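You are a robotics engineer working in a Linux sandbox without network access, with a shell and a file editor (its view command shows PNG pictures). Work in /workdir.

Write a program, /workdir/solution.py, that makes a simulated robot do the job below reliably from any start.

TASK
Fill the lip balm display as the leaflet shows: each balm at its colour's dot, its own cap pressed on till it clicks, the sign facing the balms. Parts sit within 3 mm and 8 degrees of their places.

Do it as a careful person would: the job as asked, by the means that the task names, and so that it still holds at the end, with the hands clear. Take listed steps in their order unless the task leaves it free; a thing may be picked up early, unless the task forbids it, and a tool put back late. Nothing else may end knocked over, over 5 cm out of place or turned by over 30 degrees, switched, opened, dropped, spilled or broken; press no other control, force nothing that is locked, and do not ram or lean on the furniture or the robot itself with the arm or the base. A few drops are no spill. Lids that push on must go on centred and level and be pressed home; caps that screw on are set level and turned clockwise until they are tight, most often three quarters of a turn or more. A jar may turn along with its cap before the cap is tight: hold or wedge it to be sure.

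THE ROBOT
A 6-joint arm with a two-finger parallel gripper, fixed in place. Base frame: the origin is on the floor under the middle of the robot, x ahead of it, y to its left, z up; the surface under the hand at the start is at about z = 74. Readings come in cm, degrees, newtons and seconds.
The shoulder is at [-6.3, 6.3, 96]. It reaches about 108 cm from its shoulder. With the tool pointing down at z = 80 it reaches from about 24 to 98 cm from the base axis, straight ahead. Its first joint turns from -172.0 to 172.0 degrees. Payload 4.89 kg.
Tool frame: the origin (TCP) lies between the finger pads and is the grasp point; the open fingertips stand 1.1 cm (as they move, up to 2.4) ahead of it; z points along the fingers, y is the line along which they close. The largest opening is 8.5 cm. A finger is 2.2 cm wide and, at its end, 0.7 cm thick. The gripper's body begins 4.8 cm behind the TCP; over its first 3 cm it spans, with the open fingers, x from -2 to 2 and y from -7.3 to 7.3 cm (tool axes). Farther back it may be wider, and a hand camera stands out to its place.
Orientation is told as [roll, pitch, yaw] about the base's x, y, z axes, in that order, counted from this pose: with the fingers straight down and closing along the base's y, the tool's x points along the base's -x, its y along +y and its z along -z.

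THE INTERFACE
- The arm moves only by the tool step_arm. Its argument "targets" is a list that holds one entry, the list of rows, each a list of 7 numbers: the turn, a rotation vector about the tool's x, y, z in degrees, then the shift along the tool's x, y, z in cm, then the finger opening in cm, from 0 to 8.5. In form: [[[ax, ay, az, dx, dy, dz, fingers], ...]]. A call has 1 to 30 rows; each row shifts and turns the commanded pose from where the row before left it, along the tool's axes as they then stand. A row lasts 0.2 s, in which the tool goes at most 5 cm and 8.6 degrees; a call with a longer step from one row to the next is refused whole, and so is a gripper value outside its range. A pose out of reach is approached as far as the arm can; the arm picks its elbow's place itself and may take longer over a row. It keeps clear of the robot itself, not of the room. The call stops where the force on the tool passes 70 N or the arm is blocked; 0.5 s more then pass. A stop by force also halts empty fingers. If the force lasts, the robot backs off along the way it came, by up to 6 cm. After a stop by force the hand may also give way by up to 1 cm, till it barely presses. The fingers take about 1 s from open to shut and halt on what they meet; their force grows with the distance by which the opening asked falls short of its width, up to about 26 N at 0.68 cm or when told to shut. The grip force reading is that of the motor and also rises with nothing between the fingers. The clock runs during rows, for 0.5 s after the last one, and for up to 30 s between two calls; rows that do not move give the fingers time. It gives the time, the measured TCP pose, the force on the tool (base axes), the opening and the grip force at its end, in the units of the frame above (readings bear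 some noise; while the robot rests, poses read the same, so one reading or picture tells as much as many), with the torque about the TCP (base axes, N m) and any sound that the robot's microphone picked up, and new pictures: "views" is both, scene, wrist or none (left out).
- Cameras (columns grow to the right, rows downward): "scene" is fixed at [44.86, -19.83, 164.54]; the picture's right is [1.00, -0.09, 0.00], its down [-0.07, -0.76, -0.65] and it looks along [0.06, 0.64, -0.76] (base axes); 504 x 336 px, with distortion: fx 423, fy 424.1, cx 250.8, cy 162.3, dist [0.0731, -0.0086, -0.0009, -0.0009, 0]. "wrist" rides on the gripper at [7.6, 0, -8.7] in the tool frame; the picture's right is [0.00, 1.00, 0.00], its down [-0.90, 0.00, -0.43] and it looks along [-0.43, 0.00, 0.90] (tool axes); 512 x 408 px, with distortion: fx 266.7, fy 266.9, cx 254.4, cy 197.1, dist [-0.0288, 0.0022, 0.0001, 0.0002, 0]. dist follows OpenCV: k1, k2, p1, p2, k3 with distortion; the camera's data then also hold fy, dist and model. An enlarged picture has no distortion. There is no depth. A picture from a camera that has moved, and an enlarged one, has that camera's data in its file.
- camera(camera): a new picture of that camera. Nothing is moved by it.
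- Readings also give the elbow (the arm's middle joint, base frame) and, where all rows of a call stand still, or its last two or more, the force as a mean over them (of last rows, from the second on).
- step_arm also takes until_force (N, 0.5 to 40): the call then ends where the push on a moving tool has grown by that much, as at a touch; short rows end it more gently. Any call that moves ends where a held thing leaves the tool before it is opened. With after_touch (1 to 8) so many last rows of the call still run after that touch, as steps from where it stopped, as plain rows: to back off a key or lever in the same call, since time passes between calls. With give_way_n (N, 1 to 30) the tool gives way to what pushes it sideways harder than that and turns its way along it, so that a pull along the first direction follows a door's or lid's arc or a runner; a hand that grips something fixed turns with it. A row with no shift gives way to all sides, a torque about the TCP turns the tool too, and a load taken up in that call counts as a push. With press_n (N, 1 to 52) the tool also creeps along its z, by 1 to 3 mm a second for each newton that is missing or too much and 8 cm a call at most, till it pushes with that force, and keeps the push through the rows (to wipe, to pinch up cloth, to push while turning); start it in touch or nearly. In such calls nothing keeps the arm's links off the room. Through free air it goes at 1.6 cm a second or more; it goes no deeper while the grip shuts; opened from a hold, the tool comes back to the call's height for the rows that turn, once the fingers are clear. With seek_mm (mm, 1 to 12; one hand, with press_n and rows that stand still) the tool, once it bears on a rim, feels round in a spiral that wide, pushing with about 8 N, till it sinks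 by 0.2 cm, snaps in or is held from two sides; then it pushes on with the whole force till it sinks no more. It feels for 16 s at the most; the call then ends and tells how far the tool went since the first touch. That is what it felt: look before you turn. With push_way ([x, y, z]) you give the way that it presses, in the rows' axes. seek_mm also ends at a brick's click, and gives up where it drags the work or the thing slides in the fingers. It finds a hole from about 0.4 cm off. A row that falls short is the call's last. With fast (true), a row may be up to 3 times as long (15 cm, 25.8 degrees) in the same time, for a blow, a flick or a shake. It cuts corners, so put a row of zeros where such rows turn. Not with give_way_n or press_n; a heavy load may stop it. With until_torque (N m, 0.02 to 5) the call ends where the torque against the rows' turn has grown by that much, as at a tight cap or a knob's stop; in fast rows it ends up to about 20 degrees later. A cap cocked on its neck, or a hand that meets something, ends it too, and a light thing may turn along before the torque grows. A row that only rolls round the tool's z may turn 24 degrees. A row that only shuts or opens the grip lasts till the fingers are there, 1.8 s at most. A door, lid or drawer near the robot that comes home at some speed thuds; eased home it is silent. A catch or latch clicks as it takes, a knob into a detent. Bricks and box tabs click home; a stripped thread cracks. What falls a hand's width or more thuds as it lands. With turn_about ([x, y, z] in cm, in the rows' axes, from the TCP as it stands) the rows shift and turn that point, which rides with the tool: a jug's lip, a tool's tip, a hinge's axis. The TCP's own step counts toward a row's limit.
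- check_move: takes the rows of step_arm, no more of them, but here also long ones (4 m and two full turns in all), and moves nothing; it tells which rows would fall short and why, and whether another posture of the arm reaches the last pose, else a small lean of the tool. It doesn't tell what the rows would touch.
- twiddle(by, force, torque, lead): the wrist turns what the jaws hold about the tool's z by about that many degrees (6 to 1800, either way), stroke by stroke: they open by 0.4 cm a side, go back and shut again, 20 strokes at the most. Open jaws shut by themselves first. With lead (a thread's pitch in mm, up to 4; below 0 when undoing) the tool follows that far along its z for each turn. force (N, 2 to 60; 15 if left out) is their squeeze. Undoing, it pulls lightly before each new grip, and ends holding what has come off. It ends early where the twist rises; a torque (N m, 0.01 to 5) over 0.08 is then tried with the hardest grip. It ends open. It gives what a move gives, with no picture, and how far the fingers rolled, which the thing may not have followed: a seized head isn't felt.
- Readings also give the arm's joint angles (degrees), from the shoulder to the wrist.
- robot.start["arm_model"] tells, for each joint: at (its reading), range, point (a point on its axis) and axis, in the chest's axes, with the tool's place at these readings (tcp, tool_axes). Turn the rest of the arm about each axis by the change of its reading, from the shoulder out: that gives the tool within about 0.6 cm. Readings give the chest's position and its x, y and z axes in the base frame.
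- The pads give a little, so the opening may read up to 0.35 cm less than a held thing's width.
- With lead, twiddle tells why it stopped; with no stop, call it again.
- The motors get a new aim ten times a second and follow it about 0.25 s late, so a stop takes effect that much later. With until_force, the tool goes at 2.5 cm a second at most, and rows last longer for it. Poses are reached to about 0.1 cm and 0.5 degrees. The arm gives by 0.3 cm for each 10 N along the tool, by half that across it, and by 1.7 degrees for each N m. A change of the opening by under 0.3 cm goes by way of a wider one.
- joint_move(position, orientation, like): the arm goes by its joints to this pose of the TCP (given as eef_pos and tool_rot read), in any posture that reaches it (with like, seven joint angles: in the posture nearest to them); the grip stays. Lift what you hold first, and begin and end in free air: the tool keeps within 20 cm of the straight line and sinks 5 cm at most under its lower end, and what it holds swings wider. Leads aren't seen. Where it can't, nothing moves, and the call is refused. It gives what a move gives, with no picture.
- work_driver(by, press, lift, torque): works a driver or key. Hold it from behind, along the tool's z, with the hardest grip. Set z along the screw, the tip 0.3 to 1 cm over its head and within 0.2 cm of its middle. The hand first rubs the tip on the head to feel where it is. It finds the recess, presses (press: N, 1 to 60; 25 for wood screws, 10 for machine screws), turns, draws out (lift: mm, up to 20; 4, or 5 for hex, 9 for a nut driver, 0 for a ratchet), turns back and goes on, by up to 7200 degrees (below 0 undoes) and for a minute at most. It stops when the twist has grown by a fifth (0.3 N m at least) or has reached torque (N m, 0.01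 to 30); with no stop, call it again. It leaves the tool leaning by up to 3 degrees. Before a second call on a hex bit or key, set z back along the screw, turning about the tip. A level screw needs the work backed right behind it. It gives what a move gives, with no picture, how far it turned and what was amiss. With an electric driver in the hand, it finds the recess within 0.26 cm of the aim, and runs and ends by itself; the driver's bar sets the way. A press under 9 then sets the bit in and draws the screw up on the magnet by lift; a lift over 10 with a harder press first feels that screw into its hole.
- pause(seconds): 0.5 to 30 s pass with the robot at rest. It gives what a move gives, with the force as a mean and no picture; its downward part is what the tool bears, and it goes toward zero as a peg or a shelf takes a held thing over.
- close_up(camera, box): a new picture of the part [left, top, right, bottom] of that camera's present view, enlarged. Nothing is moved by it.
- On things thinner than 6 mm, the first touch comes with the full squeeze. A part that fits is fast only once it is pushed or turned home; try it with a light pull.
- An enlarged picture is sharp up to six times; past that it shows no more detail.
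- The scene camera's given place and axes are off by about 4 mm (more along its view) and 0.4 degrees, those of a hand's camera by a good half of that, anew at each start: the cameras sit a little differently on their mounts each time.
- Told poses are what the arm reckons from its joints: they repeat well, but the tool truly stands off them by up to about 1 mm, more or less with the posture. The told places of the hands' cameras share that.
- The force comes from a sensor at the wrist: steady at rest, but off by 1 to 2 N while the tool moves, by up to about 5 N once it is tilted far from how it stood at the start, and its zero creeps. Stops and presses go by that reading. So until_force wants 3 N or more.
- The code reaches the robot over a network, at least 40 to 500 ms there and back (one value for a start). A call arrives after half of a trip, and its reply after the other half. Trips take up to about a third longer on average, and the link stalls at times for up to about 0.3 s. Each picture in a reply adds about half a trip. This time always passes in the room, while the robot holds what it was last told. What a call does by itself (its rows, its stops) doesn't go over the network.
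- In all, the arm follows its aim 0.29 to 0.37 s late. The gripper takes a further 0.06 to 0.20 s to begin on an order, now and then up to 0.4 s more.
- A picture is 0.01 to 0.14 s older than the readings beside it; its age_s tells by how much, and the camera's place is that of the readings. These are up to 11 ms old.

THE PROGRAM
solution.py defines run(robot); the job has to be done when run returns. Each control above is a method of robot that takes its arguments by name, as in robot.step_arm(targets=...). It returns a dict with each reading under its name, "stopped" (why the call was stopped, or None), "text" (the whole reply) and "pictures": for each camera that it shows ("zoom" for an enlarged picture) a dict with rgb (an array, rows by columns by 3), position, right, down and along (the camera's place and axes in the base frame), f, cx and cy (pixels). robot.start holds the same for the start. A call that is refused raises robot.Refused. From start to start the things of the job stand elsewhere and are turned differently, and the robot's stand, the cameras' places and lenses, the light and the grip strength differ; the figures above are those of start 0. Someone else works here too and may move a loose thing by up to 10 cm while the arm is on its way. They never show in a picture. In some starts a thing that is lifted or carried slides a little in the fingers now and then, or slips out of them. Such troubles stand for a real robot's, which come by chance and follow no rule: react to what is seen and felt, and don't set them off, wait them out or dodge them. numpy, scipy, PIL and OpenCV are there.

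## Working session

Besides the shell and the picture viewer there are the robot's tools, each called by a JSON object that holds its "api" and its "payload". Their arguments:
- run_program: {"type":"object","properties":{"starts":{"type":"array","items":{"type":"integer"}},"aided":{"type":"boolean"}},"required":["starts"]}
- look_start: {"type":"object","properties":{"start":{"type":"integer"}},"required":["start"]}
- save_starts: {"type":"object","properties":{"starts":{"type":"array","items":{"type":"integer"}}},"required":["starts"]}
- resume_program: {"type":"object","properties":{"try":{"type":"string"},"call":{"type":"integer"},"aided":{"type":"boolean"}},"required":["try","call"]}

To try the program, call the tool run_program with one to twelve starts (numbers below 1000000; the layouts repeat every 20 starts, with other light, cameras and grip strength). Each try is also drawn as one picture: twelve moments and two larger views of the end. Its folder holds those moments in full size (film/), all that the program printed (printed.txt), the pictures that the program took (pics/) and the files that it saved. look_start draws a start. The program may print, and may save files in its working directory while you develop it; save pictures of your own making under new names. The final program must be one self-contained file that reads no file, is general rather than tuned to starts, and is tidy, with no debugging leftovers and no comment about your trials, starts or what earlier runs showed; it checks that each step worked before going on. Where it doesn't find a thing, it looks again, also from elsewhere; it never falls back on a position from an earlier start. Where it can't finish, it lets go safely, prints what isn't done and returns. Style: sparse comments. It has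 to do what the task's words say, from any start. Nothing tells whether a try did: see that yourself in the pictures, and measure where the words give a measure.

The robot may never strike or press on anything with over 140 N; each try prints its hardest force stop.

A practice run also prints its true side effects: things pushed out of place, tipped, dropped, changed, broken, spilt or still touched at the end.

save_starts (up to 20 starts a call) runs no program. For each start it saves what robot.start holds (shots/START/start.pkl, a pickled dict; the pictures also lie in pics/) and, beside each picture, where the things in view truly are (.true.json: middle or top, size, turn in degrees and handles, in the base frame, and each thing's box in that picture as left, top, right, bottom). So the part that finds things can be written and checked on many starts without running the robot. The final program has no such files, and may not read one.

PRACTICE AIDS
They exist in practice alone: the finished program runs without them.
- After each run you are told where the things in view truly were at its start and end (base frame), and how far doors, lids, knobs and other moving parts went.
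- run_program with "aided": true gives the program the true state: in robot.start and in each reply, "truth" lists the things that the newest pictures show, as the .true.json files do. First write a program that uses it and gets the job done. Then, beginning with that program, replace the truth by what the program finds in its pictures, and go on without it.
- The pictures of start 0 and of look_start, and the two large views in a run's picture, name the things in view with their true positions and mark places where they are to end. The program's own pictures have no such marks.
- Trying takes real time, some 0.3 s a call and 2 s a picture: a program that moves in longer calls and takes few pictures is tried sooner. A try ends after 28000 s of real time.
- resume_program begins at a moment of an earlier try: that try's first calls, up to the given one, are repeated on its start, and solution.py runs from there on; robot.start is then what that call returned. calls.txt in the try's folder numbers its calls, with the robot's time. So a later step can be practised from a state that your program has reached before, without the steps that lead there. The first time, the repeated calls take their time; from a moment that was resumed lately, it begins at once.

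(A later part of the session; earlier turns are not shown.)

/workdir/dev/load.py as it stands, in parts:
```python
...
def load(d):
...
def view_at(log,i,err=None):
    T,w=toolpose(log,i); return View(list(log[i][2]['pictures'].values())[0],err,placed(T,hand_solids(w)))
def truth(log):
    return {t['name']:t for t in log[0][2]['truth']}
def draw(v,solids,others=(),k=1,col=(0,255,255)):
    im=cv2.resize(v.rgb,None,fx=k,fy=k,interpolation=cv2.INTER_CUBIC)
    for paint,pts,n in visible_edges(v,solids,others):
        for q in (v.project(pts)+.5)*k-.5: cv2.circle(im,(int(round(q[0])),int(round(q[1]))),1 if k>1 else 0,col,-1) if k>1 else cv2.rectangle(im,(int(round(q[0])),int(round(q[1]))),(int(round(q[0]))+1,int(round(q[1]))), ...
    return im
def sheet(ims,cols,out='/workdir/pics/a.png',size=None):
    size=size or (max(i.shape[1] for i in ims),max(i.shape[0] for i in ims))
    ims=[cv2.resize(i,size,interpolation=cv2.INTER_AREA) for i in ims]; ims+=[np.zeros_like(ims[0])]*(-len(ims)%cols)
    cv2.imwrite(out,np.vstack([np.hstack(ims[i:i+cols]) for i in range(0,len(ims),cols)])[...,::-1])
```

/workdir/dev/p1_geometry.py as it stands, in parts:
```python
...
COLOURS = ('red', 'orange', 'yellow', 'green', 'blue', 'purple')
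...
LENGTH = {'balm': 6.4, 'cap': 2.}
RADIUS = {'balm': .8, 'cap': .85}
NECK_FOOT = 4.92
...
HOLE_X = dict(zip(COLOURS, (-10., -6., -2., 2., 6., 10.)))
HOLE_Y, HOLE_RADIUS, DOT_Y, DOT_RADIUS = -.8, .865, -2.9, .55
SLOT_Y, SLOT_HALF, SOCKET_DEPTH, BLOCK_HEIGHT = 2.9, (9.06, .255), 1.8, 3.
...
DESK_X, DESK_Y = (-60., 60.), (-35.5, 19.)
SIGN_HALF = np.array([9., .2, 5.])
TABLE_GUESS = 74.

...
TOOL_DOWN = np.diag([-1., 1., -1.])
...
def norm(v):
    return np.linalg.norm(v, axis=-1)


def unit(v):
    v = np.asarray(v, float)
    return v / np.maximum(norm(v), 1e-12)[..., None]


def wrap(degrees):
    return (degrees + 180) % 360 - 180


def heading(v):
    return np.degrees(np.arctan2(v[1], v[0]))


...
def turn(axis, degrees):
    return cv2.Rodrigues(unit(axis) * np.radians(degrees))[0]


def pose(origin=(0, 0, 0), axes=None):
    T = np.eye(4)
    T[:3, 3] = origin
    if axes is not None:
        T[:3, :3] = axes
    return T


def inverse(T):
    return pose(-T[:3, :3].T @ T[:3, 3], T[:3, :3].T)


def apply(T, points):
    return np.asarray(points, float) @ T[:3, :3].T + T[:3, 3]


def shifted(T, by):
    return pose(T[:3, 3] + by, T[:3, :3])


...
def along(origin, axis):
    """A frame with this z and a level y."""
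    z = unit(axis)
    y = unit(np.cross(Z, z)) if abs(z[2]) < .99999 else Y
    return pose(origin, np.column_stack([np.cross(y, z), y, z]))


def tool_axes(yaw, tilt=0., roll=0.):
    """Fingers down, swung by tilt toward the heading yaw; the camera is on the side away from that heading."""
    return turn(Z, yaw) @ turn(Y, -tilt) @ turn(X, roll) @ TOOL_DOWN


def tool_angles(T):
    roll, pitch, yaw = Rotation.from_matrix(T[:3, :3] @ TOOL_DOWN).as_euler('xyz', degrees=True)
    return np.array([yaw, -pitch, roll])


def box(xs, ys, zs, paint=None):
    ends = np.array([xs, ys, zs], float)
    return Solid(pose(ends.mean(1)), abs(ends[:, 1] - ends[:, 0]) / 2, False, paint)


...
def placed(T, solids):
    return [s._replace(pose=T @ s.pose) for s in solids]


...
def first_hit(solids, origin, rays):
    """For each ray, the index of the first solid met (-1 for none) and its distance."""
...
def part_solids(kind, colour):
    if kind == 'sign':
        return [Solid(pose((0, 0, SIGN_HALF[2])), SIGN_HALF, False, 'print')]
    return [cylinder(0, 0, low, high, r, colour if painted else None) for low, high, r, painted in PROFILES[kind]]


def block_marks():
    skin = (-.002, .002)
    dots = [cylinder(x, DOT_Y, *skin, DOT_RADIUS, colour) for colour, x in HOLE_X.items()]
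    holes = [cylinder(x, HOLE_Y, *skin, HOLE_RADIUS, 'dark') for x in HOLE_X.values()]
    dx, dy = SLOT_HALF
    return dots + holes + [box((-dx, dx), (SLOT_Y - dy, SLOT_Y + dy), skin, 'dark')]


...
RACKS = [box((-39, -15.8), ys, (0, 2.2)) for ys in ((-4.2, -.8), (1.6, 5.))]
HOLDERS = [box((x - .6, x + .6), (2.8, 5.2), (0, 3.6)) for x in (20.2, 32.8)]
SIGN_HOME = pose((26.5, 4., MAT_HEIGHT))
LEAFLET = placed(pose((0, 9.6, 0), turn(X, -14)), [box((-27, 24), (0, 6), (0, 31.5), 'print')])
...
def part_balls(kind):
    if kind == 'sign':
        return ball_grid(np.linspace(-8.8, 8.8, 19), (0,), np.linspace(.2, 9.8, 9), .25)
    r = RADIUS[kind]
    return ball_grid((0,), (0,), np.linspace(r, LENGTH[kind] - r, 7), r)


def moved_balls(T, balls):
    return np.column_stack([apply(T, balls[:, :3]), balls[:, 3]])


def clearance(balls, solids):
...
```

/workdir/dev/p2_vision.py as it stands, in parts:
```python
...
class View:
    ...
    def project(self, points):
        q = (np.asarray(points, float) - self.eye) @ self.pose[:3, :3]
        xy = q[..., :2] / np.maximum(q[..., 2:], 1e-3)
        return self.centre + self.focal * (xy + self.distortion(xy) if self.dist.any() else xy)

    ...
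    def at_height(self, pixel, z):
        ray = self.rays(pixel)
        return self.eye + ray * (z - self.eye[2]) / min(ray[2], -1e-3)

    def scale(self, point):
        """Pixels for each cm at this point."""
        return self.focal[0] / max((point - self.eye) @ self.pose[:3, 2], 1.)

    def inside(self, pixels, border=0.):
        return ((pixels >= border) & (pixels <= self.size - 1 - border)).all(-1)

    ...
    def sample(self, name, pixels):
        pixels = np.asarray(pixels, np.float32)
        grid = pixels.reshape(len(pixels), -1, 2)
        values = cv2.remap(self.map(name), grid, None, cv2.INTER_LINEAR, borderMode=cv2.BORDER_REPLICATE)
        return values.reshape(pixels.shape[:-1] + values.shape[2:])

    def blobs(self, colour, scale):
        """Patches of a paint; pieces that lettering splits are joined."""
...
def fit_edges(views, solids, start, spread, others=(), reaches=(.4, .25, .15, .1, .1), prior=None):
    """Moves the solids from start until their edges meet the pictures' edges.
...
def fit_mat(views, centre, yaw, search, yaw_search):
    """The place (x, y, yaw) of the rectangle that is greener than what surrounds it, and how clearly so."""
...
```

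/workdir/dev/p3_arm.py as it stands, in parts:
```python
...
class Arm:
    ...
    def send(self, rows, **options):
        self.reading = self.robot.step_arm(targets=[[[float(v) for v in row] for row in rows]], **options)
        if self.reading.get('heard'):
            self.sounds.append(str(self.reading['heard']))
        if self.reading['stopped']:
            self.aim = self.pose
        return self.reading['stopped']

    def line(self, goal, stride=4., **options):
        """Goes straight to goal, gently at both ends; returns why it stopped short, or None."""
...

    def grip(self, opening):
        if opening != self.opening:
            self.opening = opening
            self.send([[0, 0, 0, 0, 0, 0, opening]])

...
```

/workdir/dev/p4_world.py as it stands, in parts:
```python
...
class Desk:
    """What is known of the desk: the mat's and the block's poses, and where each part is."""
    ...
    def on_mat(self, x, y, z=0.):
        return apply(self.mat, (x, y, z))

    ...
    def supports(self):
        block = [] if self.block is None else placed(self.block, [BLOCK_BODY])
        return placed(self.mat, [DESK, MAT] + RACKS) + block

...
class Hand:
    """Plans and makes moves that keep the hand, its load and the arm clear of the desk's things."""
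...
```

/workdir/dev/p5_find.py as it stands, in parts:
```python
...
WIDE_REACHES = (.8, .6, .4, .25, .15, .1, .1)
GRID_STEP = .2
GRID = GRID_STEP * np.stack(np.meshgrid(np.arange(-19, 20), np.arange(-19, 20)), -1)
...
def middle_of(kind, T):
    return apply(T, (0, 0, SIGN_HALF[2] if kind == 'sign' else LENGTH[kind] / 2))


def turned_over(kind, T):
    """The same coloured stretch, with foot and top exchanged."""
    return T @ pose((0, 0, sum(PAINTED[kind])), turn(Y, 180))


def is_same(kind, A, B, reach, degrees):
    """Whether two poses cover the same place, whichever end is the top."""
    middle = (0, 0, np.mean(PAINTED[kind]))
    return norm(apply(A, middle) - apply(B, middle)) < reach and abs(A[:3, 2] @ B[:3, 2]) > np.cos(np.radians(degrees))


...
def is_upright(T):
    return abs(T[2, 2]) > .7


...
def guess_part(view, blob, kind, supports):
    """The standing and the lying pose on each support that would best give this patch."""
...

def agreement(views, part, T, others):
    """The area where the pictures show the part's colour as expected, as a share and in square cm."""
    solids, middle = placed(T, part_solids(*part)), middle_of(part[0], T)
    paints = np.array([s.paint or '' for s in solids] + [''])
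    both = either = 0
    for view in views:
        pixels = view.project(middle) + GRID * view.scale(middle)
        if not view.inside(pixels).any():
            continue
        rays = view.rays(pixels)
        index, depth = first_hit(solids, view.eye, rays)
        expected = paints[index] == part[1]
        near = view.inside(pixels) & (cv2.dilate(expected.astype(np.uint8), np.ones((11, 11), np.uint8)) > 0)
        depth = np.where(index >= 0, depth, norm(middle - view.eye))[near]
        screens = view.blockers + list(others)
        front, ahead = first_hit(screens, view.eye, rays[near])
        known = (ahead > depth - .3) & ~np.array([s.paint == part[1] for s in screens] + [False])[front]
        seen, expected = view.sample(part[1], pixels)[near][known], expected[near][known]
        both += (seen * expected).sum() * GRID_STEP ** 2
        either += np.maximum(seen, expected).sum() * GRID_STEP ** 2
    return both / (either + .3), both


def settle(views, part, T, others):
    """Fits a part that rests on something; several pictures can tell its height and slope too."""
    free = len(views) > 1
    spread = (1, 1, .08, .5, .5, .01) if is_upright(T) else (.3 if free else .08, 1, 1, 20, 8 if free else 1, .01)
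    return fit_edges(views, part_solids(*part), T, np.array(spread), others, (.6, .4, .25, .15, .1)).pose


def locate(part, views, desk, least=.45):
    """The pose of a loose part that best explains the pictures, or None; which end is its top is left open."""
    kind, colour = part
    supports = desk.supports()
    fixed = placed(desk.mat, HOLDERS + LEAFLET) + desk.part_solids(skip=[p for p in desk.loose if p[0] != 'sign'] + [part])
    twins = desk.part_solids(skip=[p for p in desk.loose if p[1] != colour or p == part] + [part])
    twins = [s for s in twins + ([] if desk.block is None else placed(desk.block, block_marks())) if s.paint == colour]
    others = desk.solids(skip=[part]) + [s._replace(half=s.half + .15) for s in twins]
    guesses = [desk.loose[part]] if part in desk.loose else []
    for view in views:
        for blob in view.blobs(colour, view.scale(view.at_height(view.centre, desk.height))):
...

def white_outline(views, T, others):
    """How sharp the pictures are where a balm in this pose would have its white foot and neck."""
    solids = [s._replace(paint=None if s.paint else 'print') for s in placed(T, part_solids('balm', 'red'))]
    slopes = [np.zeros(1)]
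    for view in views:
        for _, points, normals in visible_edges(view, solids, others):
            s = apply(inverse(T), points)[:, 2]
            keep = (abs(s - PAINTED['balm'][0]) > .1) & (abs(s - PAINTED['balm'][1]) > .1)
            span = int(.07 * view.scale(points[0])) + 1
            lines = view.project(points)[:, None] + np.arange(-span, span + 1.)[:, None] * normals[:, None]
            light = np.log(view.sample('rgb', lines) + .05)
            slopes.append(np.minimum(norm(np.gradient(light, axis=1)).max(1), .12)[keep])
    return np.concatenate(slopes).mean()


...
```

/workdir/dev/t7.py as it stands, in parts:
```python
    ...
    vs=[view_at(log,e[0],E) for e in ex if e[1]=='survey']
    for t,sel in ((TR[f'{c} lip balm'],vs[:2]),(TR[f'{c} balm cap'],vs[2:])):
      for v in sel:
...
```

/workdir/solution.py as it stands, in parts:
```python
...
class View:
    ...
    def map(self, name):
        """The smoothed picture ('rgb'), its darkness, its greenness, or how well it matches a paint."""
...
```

View /workdir/pics/a.png

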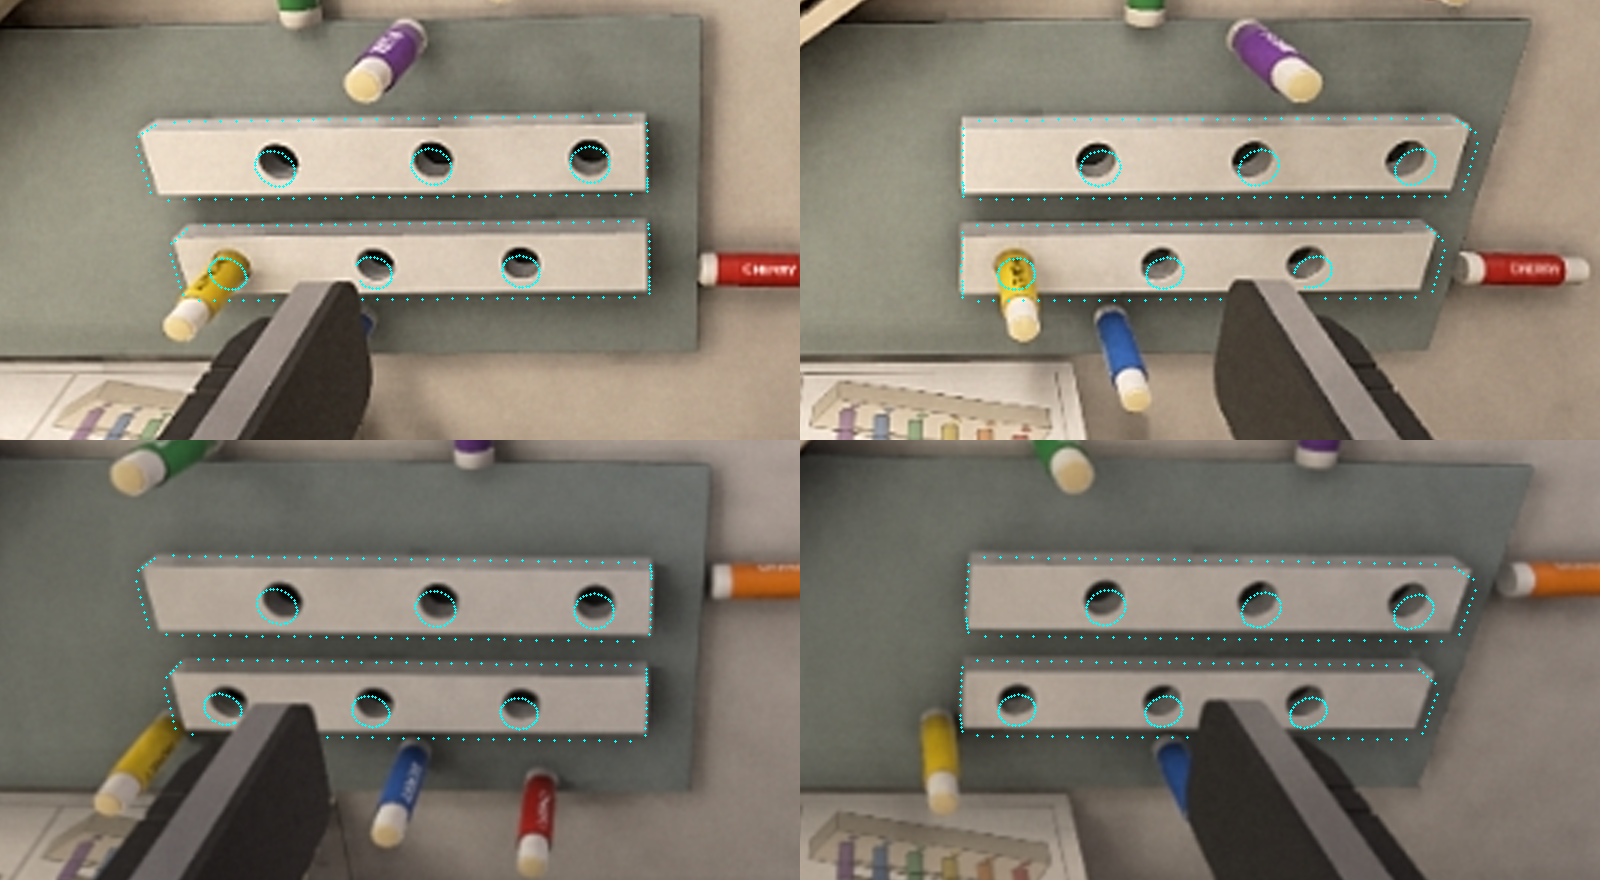

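```bash
cd /workdir && sed -i 's/^RACKS = .*/RACKS = [box((-37.5, -15), (y - 1.5, y + 1.5), (0, 2.)) for y in (-3, 2.5)]/' dev/p1_geometry.py && cat > dev/t8.py <<'EOF'
exec(open('/workdir/dev/load.py').read())
CAL=pickle.load(open('dev/cal.pkl','rb'))
ims=[]
for d in sorted(CAL):
    log,ex=load(d); TR=truth(log); B,E=CAL[d]
    M=pose([*(np.array(TR['header sign']['centre'][:2])-[21.55,-15.9]),74.05],turn(Z,-45))
    vs=[view_at(log,e[0],E) for e in ex if e[1]=='sign']
    H=placed(M,HOLDERS)
    f=fit_edges(vs,part_solids('sign',None),M@SIGN_HOME,np.array([1,1,.5,3,1,3.]),H,reaches=WIDE_REACHES)
    D=inverse(M@SIGN_HOME)@f.pose
    print(d,len(vs),D[:3,3].round(2),np.degrees(cv2.Rodrigues(D[:3,:3])[0].ravel()).round(2),round(f.share,2),f.count,round(f.swell,3))
    for v in vs:
        ims.append(draw(v,placed(f.pose,part_solids('sign',None))+[h._replace(paint='dark') for h in H],k=2))
sheet(ims[:2]+ims[4:6],2,size=(900,720))
EOF
python3 dev/t8.py
```

```text
runs/006_start11 2 [ 0.01  0.07 -0.15] [ 1.27 -0.15 -0.16] 0.88 210 -0.016
runs/006_start18 2 [ 0.11  0.04 -0.15] [ 1.22 -0.15  0.32] 0.69 215 0.014
runs/007_start0 2 [-0.1   0.21 -0.22] [1.81 0.01 0.02] 0.85 221 0.028
runs/007_start16 2 [-0.03  0.14 -0.29] [ 1.6  -0.01 -0.06] 0.88 224 0.004
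runs/007_start17 2 [-0.01  0.05 -0.2 ] [ 1.51 -0.19  0.27] 0.75 215 0.002
runs/007_start2 2 [-0.02  0.15 -0.35] [ 1.58  0.04 -0.08] 0.89 220 0.017
runs/007_start5 2 [ 0.06  0.29 -0.1 ] [ 1.63 -0.02  0.07] 0.82 224 0.02
runs/007_start9 2 [-0.06  0.17 -0.2 ] [1.54 0.04 0.01] 0.86 213 -0.0
```

View /workdir/pics/a.png

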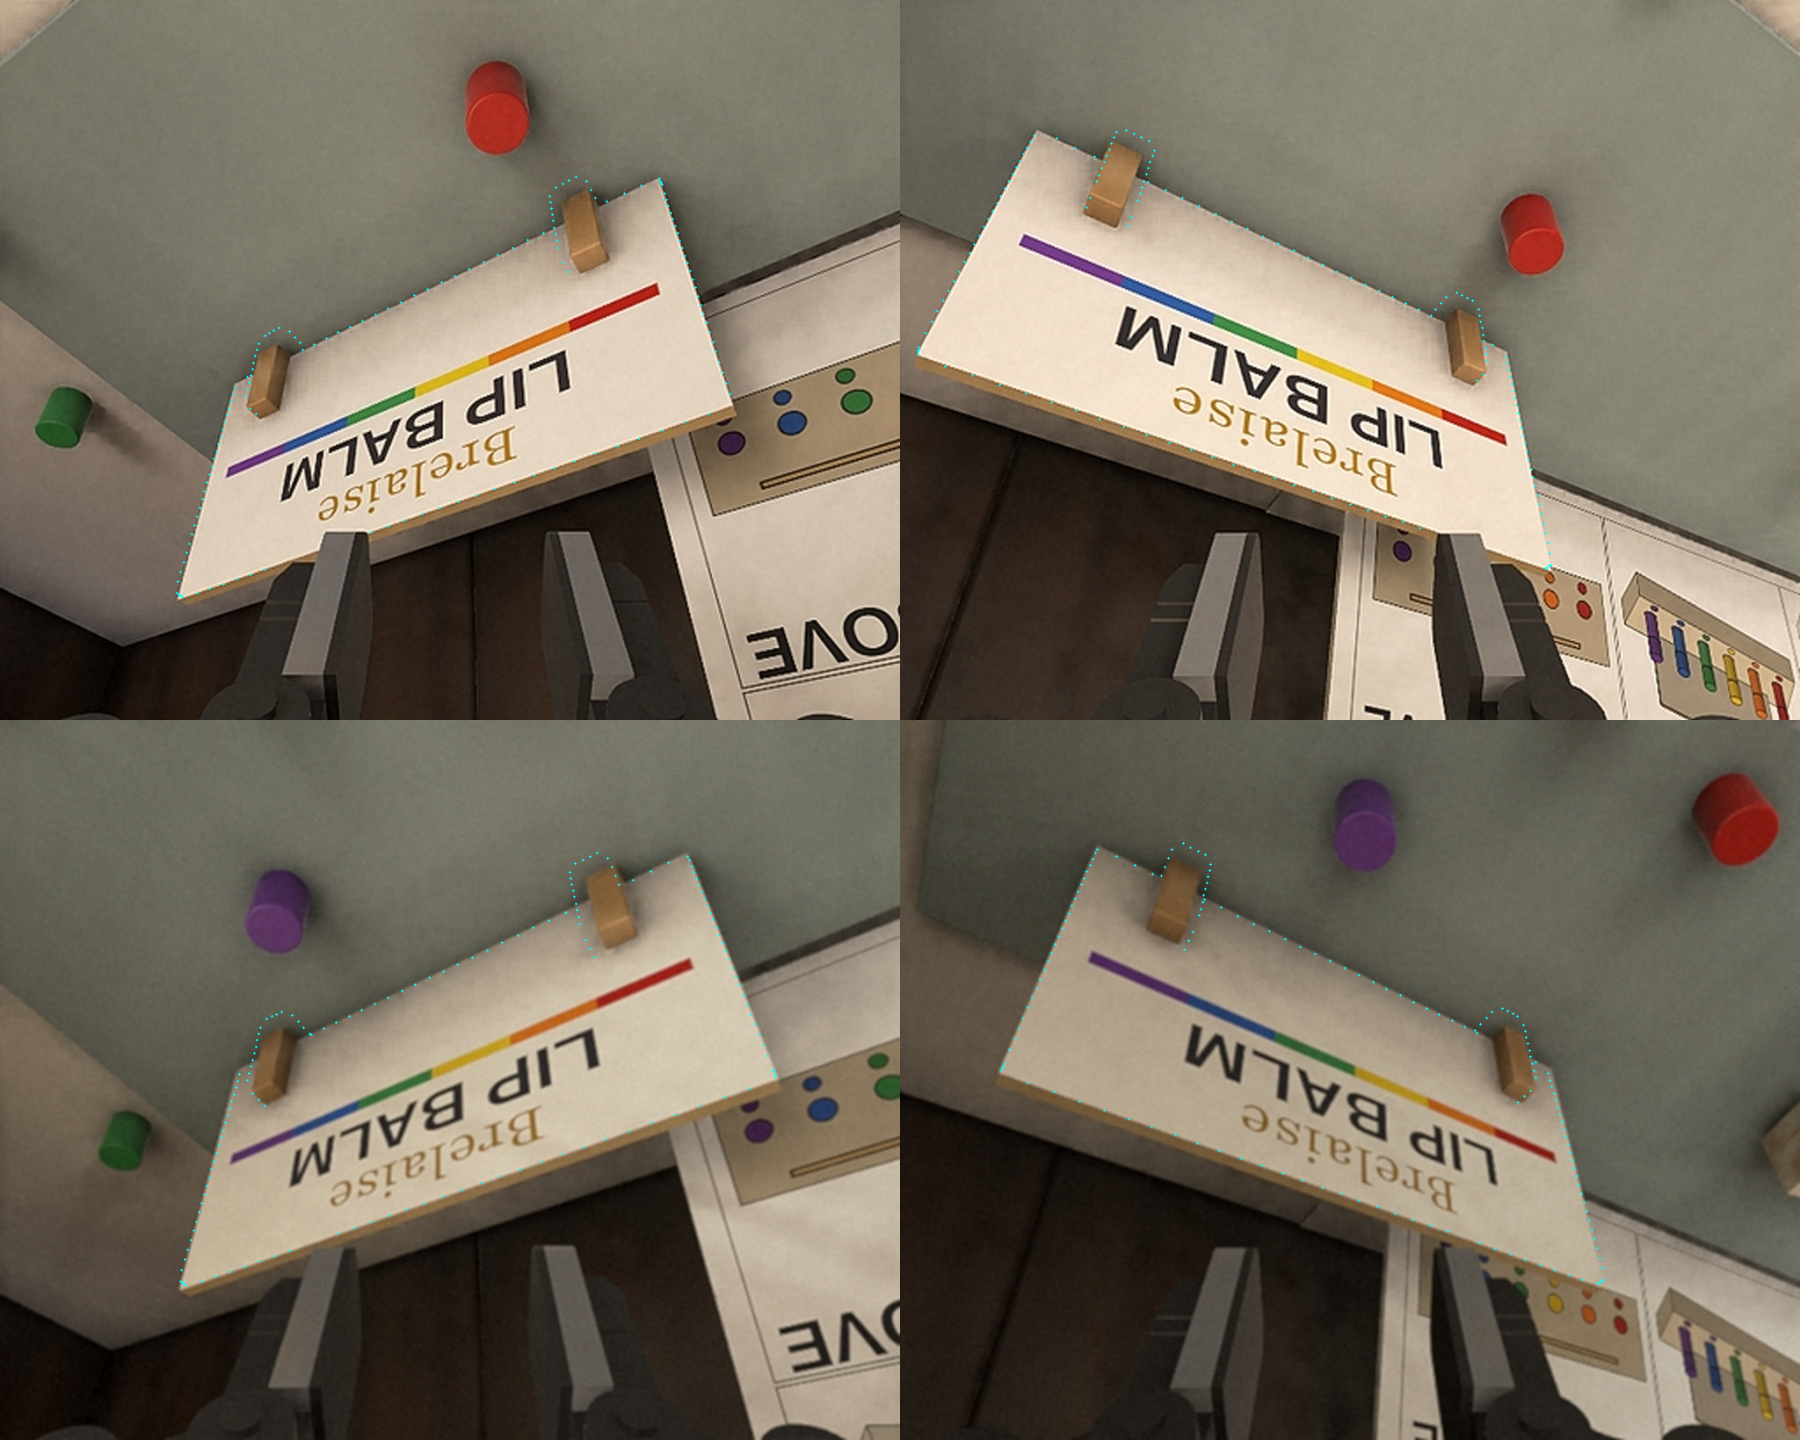

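```bash
cd /workdir && cat > dev/t8.py <<'EOF'
exec(open('/workdir/dev/load.py').read())
CAL=pickle.load(open('dev/cal.pkl','rb'))
face=[box((-9,9),(-.2,-.198),(0,10),'print')]
for d in sorted(CAL):
    log,ex=load(d); TR=truth(log); B,E=CAL[d]
    M=pose([*(np.array(TR['header sign']['centre'][:2])-[21.55,-15.9]),74.05],turn(Z,-45))
    vs=[view_at(log,e[0],E) for e in ex if e[1]=='sign']
    H=placed(M,HOLDERS)
    f=fit_edges(vs,face,M@SIGN_HOME,np.array([1,1,.5,3,1,3.]),H,reaches=WIDE_REACHES)
    D=inverse(M@SIGN_HOME)@f.pose
    print(d,len(vs),D[:3,3].round(2),np.degrees(cv2.Rodrigues(D[:3,:3])[0].ravel()).round(2),round(f.share,2),f.count,round(f.swell,3))
    xs,zs=np.arange(-9,9,.02),np.arange(2,6,.02)
    g=np.stack(np.broadcast_arrays(xs[None],-.2,zs[:,None]),-1)
    o=[]
    for c in COLOURS:
        m=vs[0].sample(c,vs[0].project(apply(f.pose,g)))>.5
        r=np.where(m.sum(1)>60)[0]; k=np.where(m[r].sum(0)>len(r)/2)[0] if len(r) else []
        if len(k): o.append('%.2f..%.2f z%.2f..%.2f'%(xs[k[0]],xs[k[-1]],zs[r[0]],zs[r[-1]]))
    print('   ',o)
EOF
python3 dev/t8.py
```

```text
runs/006_start11 2 [-0.01 -0.04  0.05] [-0.17 -0.09 -0.12] 1.0 388 -0.006
    ['-8.06..-5.44 z4.82..5.28', '-5.40..-2.76 z4.86..5.28', '-2.72..-0.08 z4.84..5.28', '0.08..2.64 z4.84..5.28', '2.74..5.36 z4.86..5.26', '5.40..8.04 z4.86..5.28']
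runs/006_start18 2 [ 0.11 -0.04  0.02] [ 0.26 -0.11  0.4 ] 0.8 400 0.018
    ['-8.06..-5.46 z4.96..5.36', '-5.42..-2.74 z4.98..5.32', '-2.70..-0.06 z4.96..5.34', '0.08..2.64 z4.96..5.32', '2.76..5.30 z5.00..5.28', '5.42..7.96 z4.98..5.28']
runs/007_start0 2 [-0.1   0.07  0.02] [0.24 0.03 0.03] 1.0 406 0.034
    ['-8.08..-5.46 z4.84..5.22', '-5.42..-2.74 z4.86..5.20', '-2.70..-0.04 z4.84..5.22', '0.10..2.66 z4.86..5.22', '2.80..5.36 z4.90..5.20', '5.46..8.02 z4.88..5.20']
runs/007_start16 2 [-0.03 -0.03 -0.02] [ 0.04 -0.07 -0.16] 1.0 412 0.003
    ['-8.06..-5.42 z4.78..5.22', '-5.38..-2.70 z4.82..5.20', '-2.66..-0.02 z4.82..5.22', '0.08..2.66 z4.84..5.20', '2.78..5.34 z4.86..5.20', '5.42..8.02 z4.84..5.22']
runs/007_start17 2 [-0.02 -0.09  0.02] [ 0.07 -0.16  0.33] 0.99 394 0.004
    ['-8.06..-5.44 z4.84..5.28', '-5.40..-2.72 z4.86..5.26', '-2.70..-0.08 z4.86..5.26', '0.06..2.64 z4.86..5.26', '2.76..5.32 z4.88..5.24', '5.42..8.02 z4.88..5.26']
runs/007_start2 2 [-0.01  0.02 -0.12] [ 0.04  0.02 -0.18] 1.0 404 0.022
    ['-8.06..-5.46 z4.80..5.20', '-5.42..-2.72 z4.82..5.18', '-2.68..-0.04 z4.80..5.20', '0.10..2.64 z4.80..5.18', '2.82..5.34 z4.86..5.14', '5.42..7.98 z4.84..5.14']
runs/007_start5 2 [0.07 0.17 0.11] [ 0.25 -0.06  0.27] 0.99 410 0.024
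    ['-8.10..-5.46 z4.86..5.34', '-5.42..-2.76 z4.86..5.32', '-2.72..-0.08 z4.84..5.32', '0.06..2.68 z4.84..5.30', '2.78..5.38 z4.86..5.26', '5.46..8.06 z4.84..5.26']
runs/007_start9 2 [-0.06  0.01  0.04] [-0.02  0.05 -0.02] 1.0 390 -0.001
    ['-8.04..-5.44 z4.84..5.22', '-5.40..-2.74 z4.86..5.20', '-2.72..-0.08 z4.86..5.20', '0.06..2.60 z4.86..5.20', '2.76..5.36 z4.84..5.22', '5.46..8.00 z4.86..5.22']
```

```bash
cd /workdir && python3 - <<'EOF'
s=open('dev/p5_find.py').read()
a=s.index('def agreement'); b=s.index('def white_outline')
s=s[:a]+'''def agreement(views, part, T, others):
    """From 0 to 1, how well the pictures show the part's colour where this pose has it, and nowhere near."""
    solids, middle = placed(T, part_solids(*part)), middle_of(part[0], T)
    paints = np.array([s.paint or '' for s in solids] + [''])
    areas = np.zeros(3)
    for view in views:
        pixels = view.project(middle) + GRID * view.scale(middle)
        if not view.inside(pixels).any():
            continue
        rays = view.rays(pixels)
        index, depth = first_hit(solids, view.eye, rays)
        expected = paints[index] == part[1]
        near = view.inside(pixels) & (cv2.dilate(expected.astype(np.uint8), np.ones((11, 11), np.uint8)) > 0)
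        depth = np.where(index >= 0, depth, norm(middle - view.eye))[near]
        screens = view.blockers + list(others)
        front, ahead = first_hit(screens, view.eye, rays[near])
        known = (ahead > depth - .3) & ~np.array([s.paint == part[1] for s in screens] + [False])[front]
        seen, expected = view.sample(part[1], pixels)[near][known], expected[near][known]
        areas += GRID_STEP ** 2 * np.array([seen[expected].sum(), (1 - seen[expected]).sum(), seen[~expected].sum()])
    both, missing, extra = areas
    # Lettering hides part of a balm's colour.
    return both / (both + missing * (.4 if part[0] == 'balm' else .8) + 2.5 * extra + .5)


def settle(views, part, T, others):
    """Fits a part that rests on something; several pictures can tell its height and slope too."""
    free = len(views) > 1
    spread = (1, 1, .06, .5, .5, .01) if is_upright(T) else (.3 if free else .06, 1, 1, 20, 8 if free else .5, .01)
    return fit_edges(views, part_solids(*part), T, np.array(spread), others, (.5, .35, .2, .12, .1)).pose


def candidates(part, views, desk):
    """(Agreement, pose) for the places where a loose part may be, best first; which end is its top is left open."""
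    (kind, colour), supports = part, desk.supports()
    marks = [] if desk.block is None else placed(desk.block, block_marks())
    twins = [s._replace(half=s.half + .15) for s in desk.part_solids([part]) + marks if s.paint == colour]
    others = desk.solids([part]) + twins
    solid = supports[:2] + supports[4:] + placed(desk.mat, HOLDERS + LEAFLET)
    guesses = [desk.loose[part]] if part in desk.loose else []
    for view in views:
        for blob in view.blobs(colour, view.scale(view.at_height(view.centre, desk.height))):
            point = view.at_height(blob.middle, desk.height + 1)
            x, y, _ = apply(inverse(desk.mat), point)
            on_desk = DESK_X[0] < x < DESK_X[1] and DESK_Y[0] < y < DESK_Y[1] + 4
            if on_desk and .7 < blob.area / view.scale(point) ** 2 < 16:
                guesses += guess_part(view, blob, kind, supports)

    def ranked(poses):
        poses = [T for T in poses if clearance(moved_balls(T, part_balls(kind)), solid) > -.9]
        return sorted(((agreement(views, part, T, others), T) for T in poses), key=lambda c: -c[0])

    tried = []
    for value, T in ranked(guesses):
        close = [other for other in tried if is_same(kind, T, other, 4, 90)]
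        if value > .15 and len(tried) < 6 and len(close) < 3 and not any(is_same(kind, T, c, .4, 15) for c in close):
            tried.append(T)
    return [c for c in ranked(settle(views, part, T, others) for T in tried) if c[0] > LEAST_AGREEMENT]


def locate(parts, views, desk):
    """Poses for those of the parts that the pictures show; a balm and its cap may not share a patch."""
    found = {}
    for colour in COLOURS:
        own = [part for part in parts if part[1] == colour]
        options = [candidates(part, views, desk) + [(LEAST_AGREEMENT, None)] for part in own]
        picks = [pick for pick in product(*options) if len(pick) < 2 or any(T is None for _, T in pick)
                 or norm(pick[0][1][:2, 3] - pick[1][1][:2, 3]) > 4]
        best = max(picks, key=lambda pick: sum(value for value, _ in pick))
        found.update({part: T for part, (_, T) in zip(own, best) if T is not None})
    return found


'''+s[b:]
s=s.replace("GRID_STEP = .2","LEAST_AGREEMENT = .4\nGRID_STEP = .2")
s=s.replace("> np.cos(np.radians(degrees))",">= np.cos(np.radians(degrees)) - 1e-9")
open('dev/p5_find.py','w').write(s)
EOF
cat > dev/t4.py <<'EOF'
exec(open('/workdir/dev/load.py').read())
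CAL=pickle.load(open('dev/cal.pkl','rb'))
_c=candidates; LAST={}
def candidates(part,views,desk):
    LAST[part]=_c(part,views,desk); return LAST[part]
for d in sorted(CAL):
    log,ex=load(d); TR=truth(log); B,E=CAL[d]; t0=time.time()
    desk=Desk(); M=np.array(TR['header sign']['centre'][:2])-[21.55,-15.9]
    vs=[view_at(log,e[0],E) for e in ex if e[1]=='survey']
    xy,yaw,sc=fit_mat(vs,np.r_[M+1,74.6],-44,4,4)
    desk.mat=pose([*xy,74.05],turn(Z,yaw)); desk.block=B; desk.loose['sign',None]=desk.mat@SIGN_HOME
    out=[]; t0=time.time()
    def tr(kind,c): return TR[f'{c} lip balm' if kind=='balm' else f'{c} balm cap']
    def err(kind,c,T): return min(norm(middle_of(kind,P)-tr(kind,c)['centre']) for P in (T,turned_over(kind,T)))
    def rep(kind,c,T):
        t=tr(kind,c); L=LAST[kind,c]
        if T is None: return f'{c}{kind} MISSING {[round(l[0],2) for l in L]}'
        e=err(kind,c,T); bad=is_upright(T)!=(t['tilt']<45); sc=[v for v,P in L if P is T][0]
        rival=max([v for v,P in L if err(kind,c,P)>1.5]+[0])
        return f"{c[0]}{kind[0]}:{e:.1f}/{sc:.2f}"+(f'({rival:.2f})' if rival else '')+(f'!POSE' if bad else '')+('!!FAR' if e>1 else '')
    parts=list(product(('balm','cap'),COLOURS)); F=locate(parts,vs,desk); desk.loose.update(F)
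    print(d,' '.join(rep(*p,F.get(p)) for p in parts),round(time.time()-t0,1)); t0=time.time()
    o=[]
    for e in ex:
        if e[1]!='part': continue
        p=e[2:]; o.append(rep(*p,locate([p],[view_at(log,e[0],E)],desk).get(p)))
    print('     ',' '.join(o),round(time.time()-t0,1))
EOF
python3 dev/t4.py
```

```text
runs/006_start11 rb:0.2/0.78(0.50) ob:0.1/0.69(0.65) yb:0.2/0.82(0.66) gb:0.2/0.87(0.63) bb:0.2/0.74(0.52) pb:0.2/0.68(0.56) rc:0.2/0.82 oc:0.2/0.79(0.48) yc:0.1/0.78(0.68) gc:0.2/0.78 bc:0.1/0.62(0.40) pc:0.1/0.71(0.47) 9.2
      rb:0.0/0.80 rb:0.1/0.80 rb:0.2/0.82 rb:0.1/0.81 yb:0.1/0.71 gb:0.2/0.86 gb:0.1/0.87 gb:0.1/0.83 gb:0.1/0.90 bb:0.1/0.77 oc:0.1/0.82 yc:0.1/0.82 yc:0.1/0.83 yc:0.1/0.84 yc:0.0/0.81 gc:0.1/0.78 pc:0.1/0.74 2.0
runs/006_start18 rb:0.2/0.69(0.44) ob:0.1/0.70(0.59) yb:0.1/0.79(0.57) gb:0.2/0.71(0.69) bb:0.1/0.60(0.56) pb:0.2/0.84(0.60) rc:0.1/0.74 oc:0.2/0.78 yc:0.2/0.76(0.64) gc:0.1/0.78 bc:0.2/0.57(0.42) pc:0.2/0.73 7.4
      rb:0.1/0.67 yb:0.1/0.70(0.49) gb:0.1/0.78 gb:0.1/0.82 gb:0.2/0.76 gb:0.1/0.78 bb:0.1/0.65 pb:0.2/0.84 pb:0.1/0.85 pb:0.1/0.81 pb:0.2/0.88 oc:0.1/0.85 gc:0.2/0.81 pc:0.2/0.73 pc:0.1/0.80 pc:0.2/0.70 pc:0.2/0.70 2.5
runs/007_start0 rb:0.1/0.84(0.53) ob:0.2/0.65(0.63) yb:0.2/0.79(0.59) gb:0.1/0.74(0.57) bb:0.1/0.71(0.60) pb:0.2/0.73(0.61) rc:0.0/0.84(0.49) oc:0.0/0.78 yc:0.1/0.77(0.41) gc:0.1/0.79 bc:0.1/0.62(0.42) pc:0.1/0.77 8.2
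      rb:0.1/0.82 rb:0.1/0.83 rb:0.1/0.81 rb:0.1/0.83(0.41) ob:0.2/0.66 gb:0.1/0.59 pb:0.2/0.72(0.49) rc:0.1/0.84 oc:0.1/0.83 oc:0.0/0.81 oc:0.0/0.78 oc:0.1/0.80 yc:0.1/0.83 bc:0.1/0.70 1.7
runs/007_start16 rb:0.1/0.80(0.55) ob:0.1/0.70(0.62) yb:0.1/0.82(0.56) gb:0.1/0.86(0.62) bb:0.1/0.71(0.47) pb:0.1/0.69(0.56) rc:0.1/0.82 oc:0.1/0.79 yc:0.0/0.73(0.40) gc:0.1/0.76 bc:0.1/0.78 pc:0.1/0.70(0.54) 7.0
      ob:0.1/0.66 gb:0.1/0.86 gb:0.0/0.89 gb:0.1/0.81 gb:0.1/0.85 pb:0.1/0.67 rc:0.1/0.85 yc:0.1/0.75 gc:0.0/0.75 gc:0.0/0.78 gc:0.1/0.62 gc:0.0/0.63 bc:0.1/0.80 1.5
runs/007_start17 rb:0.1/0.71(0.57) ob:0.1/0.84(0.56) yb:0.2/0.79(0.57) gb:0.1/0.63(0.60) bb:0.1/0.76(0.67) pb:0.1/0.86(0.63) rc:0.1/0.76(0.60) oc:0.1/0.76 yc:0.1/0.76 gc:0.2/0.75(0.42) bc:0.1/0.68(0.42) pc:0.1/0.70 6.1
      ob:0.1/0.83 ob:0.1/0.87 ob:0.0/0.82 ob:0.1/0.89 gb:0.1/0.59 pb:0.1/0.81 pb:0.1/0.85 pb:0.1/0.88 pb:0.1/0.86 rc:0.1/0.82 yc:0.1/0.77 bc:0.1/0.67 pc:0.1/0.67 pc:0.1/0.70 pc:0.0/0.71 pc:0.0/0.77 1.4
runs/007_start2 rb:0.1/0.75(0.54) ob:0.1/0.68(0.60) yb:0.1/0.80(0.59) gb:0.1/0.70(0.66) bb:0.1/0.66(0.53) pb:0.1/0.64(0.61) rc:0.1/0.81 oc:0.1/0.76 yc:0.2/0.73 gc:0.2/0.75 bc:0.0/0.79 pc:0.1/0.73(0.46) 7.7
      rb:0.1/0.66 yb:0.1/0.75(0.47) bb:0.1/0.74 oc:0.1/0.78 gc:0.0/0.71 gc:0.1/0.76 gc:0.1/0.69 gc:0.1/0.81 pc:0.1/0.80 1.1
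runs/007_start5 rb:0.2/0.83(0.64) ob:0.1/0.79(0.64) yb:0.2/0.83(0.58) gb:0.2/0.63(0.63) bb:0.1/0.76(0.53) pb:0.2/0.71(0.54) rc:0.2/0.81(0.41) oc:0.3/0.79 yc:0.2/0.77 gc:0.3/0.76 bc:0.2/0.82 pc:0.2/0.74(0.49) 8.8
      ob:0.1/0.73(0.45) gb:0.1/0.64 pb:0.2/0.67 rc:0.2/0.79 rc:0.2/0.81 rc:0.1/0.75 rc:0.1/0.84 oc:0.2/0.77 oc:0.2/0.77 oc:0.3/0.79 oc:0.2/0.79 yc:0.2/0.83 bc:0.3/0.84 1.4
runs/007_start9 rb:0.1/0.63(0.65) ob:0.1/0.67(0.60) yb:0.1/0.61(0.60) gb:0.1/0.57(0.62) bb:0.1/0.72(0.57) pb:0.1/0.69(0.58) rc:0.1/0.80 oc:0.1/0.73 yc:0.1/0.77 gc:0.1/0.77 bc:0.1/0.69(0.62) pc:0.1/0.77(0.41) 7.4
      rb:0.1/0.83 rb:0.1/0.84 rb:0.1/0.80 rb:0.1/0.84 yb:0.1/0.76(0.42) bb:0.1/0.65(0.41) rc:0.1/0.83 rc:0.1/0.81 rc:0.1/0.73 rc:0.1/0.81 oc:0.1/0.76 gc:0.1/0.78 pc:0.1/0.83 1.9
```

```bash
cd /workdir && python3 - <<'EOF'
s=open('dev/p1_geometry.py').read()
s=s.replace("""def block_marks():""","""def sign_face():
    return [box((-SIGN_HALF[0], SIGN_HALF[0]), (-SIGN_HALF[1], .002 - SIGN_HALF[1]), (0, 2 * SIGN_HALF[2]), 'print')]


def block_marks():""")
s=s.replace("TABLE_GUESS = 74.","STRIPE = {colour: (2.7 * i - 6.75, -.2, 5.05) for i, colour in enumerate(COLOURS)}\nSIGN = ('sign', None)\nTABLE_GUESS = 74.")
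s=s.replace("HOLDERS = [box((x - .6, x + .6), (2.8, 5.2), (0, 3.6)) for x in (20.2, 32.8)]","HOLDERS = [box((x - .6, x + .6), (2.9, 5.1), (0, 3.7)) for x in (20., 33.)]")
open('dev/p1_geometry.py','w').write(s)

s=open('dev/p3_arm.py').read()
s=s.replace('''        if self.reading['stopped']:
            self.aim = self.pose
''','''        if self.reading['stopped'] or norm((self.pose - self.aim)[:3, 3]) > .8:
            self.aim = self.pose
''')
s=s.replace('''    def grip(self, opening):''','''    def slide(self, by, stride=2., **options):
        return self.line(shifted(self.aim, by), stride, **options)

    def grip(self, opening):''')
open('dev/p3_arm.py','w').write(s)
EOF
cat > dev/p6_plan.py <<'EOF'


# ---------------------------------------------------------------- choosing grasps and places

Grasp = namedtuple('Grasp', 'pose opening')
TIP = 2.39
# Where the fingertips come to lie, from the part's foot.
GRIP_AT = {'balm': 3., 'cap': .6, 'sign': 7.6}
THICKNESS = {'balm': 1.6, 'cap': 1.7, 'sign': .4}
# How far each part goes in past its mouth, and how high over that it is lined up.
TRAVEL = {'balm': SOCKET_DEPTH, 'cap': LENGTH['balm'] - NECK_FOOT, 'sign': SOCKET_DEPTH}
HOVER = 1.2
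MOST_TILT_TO_FIT, MOST_TILT_TO_STAND = 33, 62


def home(part, desk):
    """Where the part belongs, in the block's frame."""
    kind, colour = part
    if kind == 'cap':
        return desk.fitted['balm', colour] @ pose(NECK_FOOT * Z)
    return pose((0, SLOT_Y, -SOCKET_DEPTH) if kind == 'sign' else (HOLE_X[colour], HOLE_Y, -SOCKET_DEPTH))


def upright_tilt(held):
    """The tilt of the hand at which a part with this pose in the tool's frame stands upright."""
    axis = TOOL_DOWN @ held[:3, 2]
    return 90. if abs(axis[1]) > .7 else np.degrees(np.arctan2(axis[0], axis[2]))


def in_hand(tool, T, kind):
    """The pose that a part takes in the tool's frame once the pads have centred it."""
    held = inverse(tool) @ T
    if abs(held[1, 2]) > .7:
        return shifted(held, -Y * middle_of(kind, held)[1])
    z, y = unit(held[:3, 2] * (1, 0, 1)), Y * (np.sign(held[1, 1]) if kind == 'sign' else 1)
    return pose(held[:3, 3] * (1, 0, 1), np.column_stack([np.cross(y, z), y, z]))


def grasp_options(kind, T):
    """Yields (cost, tool pose, width): first those from which the part can be fitted or stood up."""
    axis = T[:3, 2]

    def at(tip, axes):
        return pose(tip - TIP * axes[:, 2], axes)

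    if kind == 'sign':
        for yaw, tilt in product((0, 180), (0, 10, -10, 20, -20, 30, -30)):
            yield abs(tilt) / 8, T @ at(GRIP_AT[kind] * Z, tool_axes(yaw, tilt)), THICKNESS[kind]
    elif is_upright(T):
        tilts = (0, 7, -7, 14, -14, 22, -22, 30, -30) if axis[2] > 0 else (45, -45, 35, -35, 55, -55)
        foot = T[:3, 3] if axis[2] > 0 else apply(T, LENGTH[kind] * Z)
        for yaw, tilt in product(range(0, 360, 15), tilts):
            rise = max(GRIP_AT[kind], .25 + 1.1 * abs(np.sin(np.radians(tilt))))
            tip = foot + rise * axis * np.sign(axis[2])
            yield abs(abs(tilt) - abs(tilts[0])) / 8, at(tip, tool_axes(yaw, tilt)), THICKNESS[kind]
    else:
        for side, lean, lift in product((1, -1), (45, 40, 50, 35, 55, 30, 60, 15, 0, -15, -30), (0, .2)):
            sin, cos = abs(np.sin(np.radians(lean))), np.cos(np.radians(lean))
            tip = apply(T, (1.1 * cos + (.05 if kind == 'cap' else 2.3)) * Z)
            tip[2] += .2 + lift + 1.1 * sin - RADIUS[kind]
            cost = 5 * lift + (abs(lean - 45) / 15 if lean >= 30 else 8 + abs(lean) / 15)
            yield cost, at(tip, tool_axes(heading(-side * axis), side * lean)), THICKNESS[kind]
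        for yaw, offset in product((90, -90), (0, .5, -.5)) if kind == 'cap' else ():
            axes = tool_axes(heading(axis) + yaw)
            yield 10 + abs(offset), at(middle_of(kind, T) + offset * axes[:, 0] - .6 * Z, axes), LENGTH[kind]


def by_cost(options, extra_cost):
    """Yields the options in the order of their cost plus a dearer extra one, which is None where they fail."""
    waiting = []
    for cost, option in sorted(options, key=lambda o: o[0]) + [(np.inf, None)]:
        waiting.sort(key=lambda w: w[0])
        while waiting and waiting[0][0] <= cost:
            yield waiting.pop(0)[1]
        extra = None if option is None else extra_cost(option)
        if extra is not None:
            waiting.append((cost + extra, option))


class Planner:
    """Lists the hand's poses for taking and leaving parts, best first."""

    def __init__(self, hand):
        self.hand, self.desk = hand, hand.desk

    def turn_cost(self, T):
        return abs(wrap(tool_angles(T)[0] - heading(T[:3, 3]))) / 150

    def crowding(self, T, rise, opening, solids, wanted=1.):
        """A cost for coming down to T among these solids, or None if the hand would touch them."""
        if self.hand.gap(T, solids[:2], opening) < .03:
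            return None
        gap = self.hand.gap(T, solids[2:], opening)
        for share in (1, .5, .25):
            gap = min(gap, self.hand.gap(shifted(T, share * rise * Z), solids[2:], opening)) if gap > 0 else gap
        return 5 * max(0, wanted - gap) ** 2 / wanted ** 2 if gap > .12 else None

    def approach_rise(self, T):
        return max(5., self.desk.height + 8.3 - apply(T, TIP * Z)[2])

    def grasps(self, part, T):
        solids = self.desk.solids([part])
        options = [(cost + self.turn_cost(G) + dearer, Grasp(G, round(width + room, 1)))
                   for cost, G, width in grasp_options(part[0], T) for room, dearer in ((1.6, 0), (.8, 1.2))]
        return by_cost(options, lambda g: self.crowding(g.pose, self.approach_rise(g.pose), g.opening, solids))

    def fittings(self, part, held):
        """Tool poses that hold the part in its place."""
        kind, goal = part[0], self.desk.block @ home(part, self.desk)
        if abs(upright_tilt(held)) > MOST_TILT_TO_FIT:
            return iter(())
        solids = self.desk.solids([part, ('balm', part[1])])
        mouth = apply(goal, TRAVEL[kind] * Z * (kind != 'cap'))

        def extra_cost(T):
            cost = self.crowding(T, TRAVEL[kind] + HOVER, round(THICKNESS[kind] + .8, 1), solids)
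            eye = (shifted(T, (TRAVEL[kind] + HOVER) * Z) @ self.hand.mount)[:3, 3]
            hidden = (first_hit(solids, eye, unit(mouth + CIRCLE - eye))[1] < norm(mouth - eye) - 1.5).mean()
            return None if cost is None else cost + 2 * hidden

        poses = [goal @ pose(axes=turn(Z, spin)) @ inverse(held) for spin in range(0, 1 if kind == 'sign' else 360, 15)]
        return by_cost([(self.turn_cost(T), T) for T in poses], extra_cost)

    def rests(self, part, held):
        """Tool poses that leave the part on a free patch of the desk: upright if that can be, else lying."""
        kind, tilt = part[0], upright_tilt(held)
        if abs(tilt) > MOST_TILT_TO_STAND:
            tilt -= 90 * np.sign(tilt)
        solids, here = self.desk.solids([part]), self.hand.arm.pose[:3, 3]
        opening = round(max(self.hand.arm.width, THICKNESS[kind]) + 1.6, 1)
        options = []
        for x, y in product(range(-45, 46, 5), (-14.5, -18, -22)):
            spot = self.desk.on_mat(x, y)
            room = clearance(np.array([[*spot + Z, 0]]), solids[2:])
            if room < 4.5 or not 42 < norm(spot[:2]) < 80:
                continue
            for yaw in range(0, 360, 30):
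                T = pose(spot, tool_axes(yaw, tilt))
                ends = apply(T @ held, [0 * Z, LENGTH[kind] * Z])
                low = ends[:, 2].min() - (0 if is_upright(T @ held) else RADIUS[kind])
                low = min(low, apply(T, [(-1.1, 0, TIP), (1.1, 0, TIP)])[:, 2].min() - .06)
                T = shifted(T, spot - np.r_[ends.mean(0)[:2], low])
                options.append((norm((spot - here)[:2]) / 30 + (9 - room) / 3 + self.turn_cost(T), T))
        return by_cost(options, lambda T: self.crowding(T, 6, opening, solids, 2.5))
EOF
cat > dev/t9.py <<'EOF'
exec(open('/workdir/dev/load.py').read())
class R: pass
for st in (range(20) if len(sys.argv)<2 else map(int,sys.argv[1:])):
    r=R(); r.start=pickle.load(open(f'shots/{st}/start.pkl','rb'))
    TR={t['name']:t for t in json.load(open(glob.glob(f'shots/{st}/pics/000_scene*.true.json')[0]))}
    desk=Desk(); hand=Hand(r,desk); pl=Planner(hand); hand.arm.reading=dict(hand.arm.reading,width=1.6)
    desk.mat=pose([*(np.array(TR['header sign']['centre'][:2])-[21.55,-15.9]),74],turn(Z,-45))
    b=TR['marble display block']; desk.block=pose(np.array(b['centre'])+1.5*Z,turn(Z,b['yaw'])); desk.loose[SIGN]=desk.mat@SIGN_HOME
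    for kind,c in product(('balm','cap'),COLOURS):
        t=TR.get(f'{c} lip balm' if kind=='balm' else f'{c} balm cap')
        if t is None: print('unseen',kind,c); continue
        a=turn(Z,t['yaw']+90)@X if t['tilt']>45 else Z
        desk.loose[kind,c]=along(np.array(t['centre'])-a*LENGTH[kind]/2,a)
    out=[]; t0=time.time()
    for part in list(product(('balm','cap'),COLOURS))+[SIGN]:
        if part in desk.loose:
          T0=desk.loose[part]
          for T in ([T0] if is_upright(T0) else [T0,T0@pose(LENGTH[part[0]]*Z,turn(Y,180))]):
            g=next(pl.grasps(part,T),None); n=(part[1] or ' ')[0]+part[0][0]+('' if is_upright(T) else 'L')
            if g is None: out.append(n+':NOGRASP!!'); continue
            H=in_hand(g.pose,T,part[0]); gap=hand.gap(g.pose,desk.solids([part])[2:],g.opening); tl=tool_angles(g.pose)[1]
            f=next(pl.fittings(part,H),None) if is_upright(T) else next(pl.rests(part,H),None)
            if f is None: out.append(n+':NOPLACE!!')
            if abs(tl)>1 or gap<.8 or not is_upright(T): out.append('%s:t%.0f/u%.0f/g%.1f/o%.1f'%(n,tl,upright_tilt(H),gap,g.opening))
          del desk.loose[part]
        desk.fitted[part]=home(part,desk)
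    print(st,' '.join(out),'%.1fs'%(time.time()-t0))
EOF
python3 dev/t9.py
```

```text
Traceback (most recent call last):
  File "/workdir/dev/t9.py", line 5, in <module>
    TR={t['name']:t for t in json.load(open(glob.glob(f'shots/{st}/pics/000_scene*.true.json')[0]))}
        ~^^^^^^^^
TypeError: string indices must be integers, not 'str'
```

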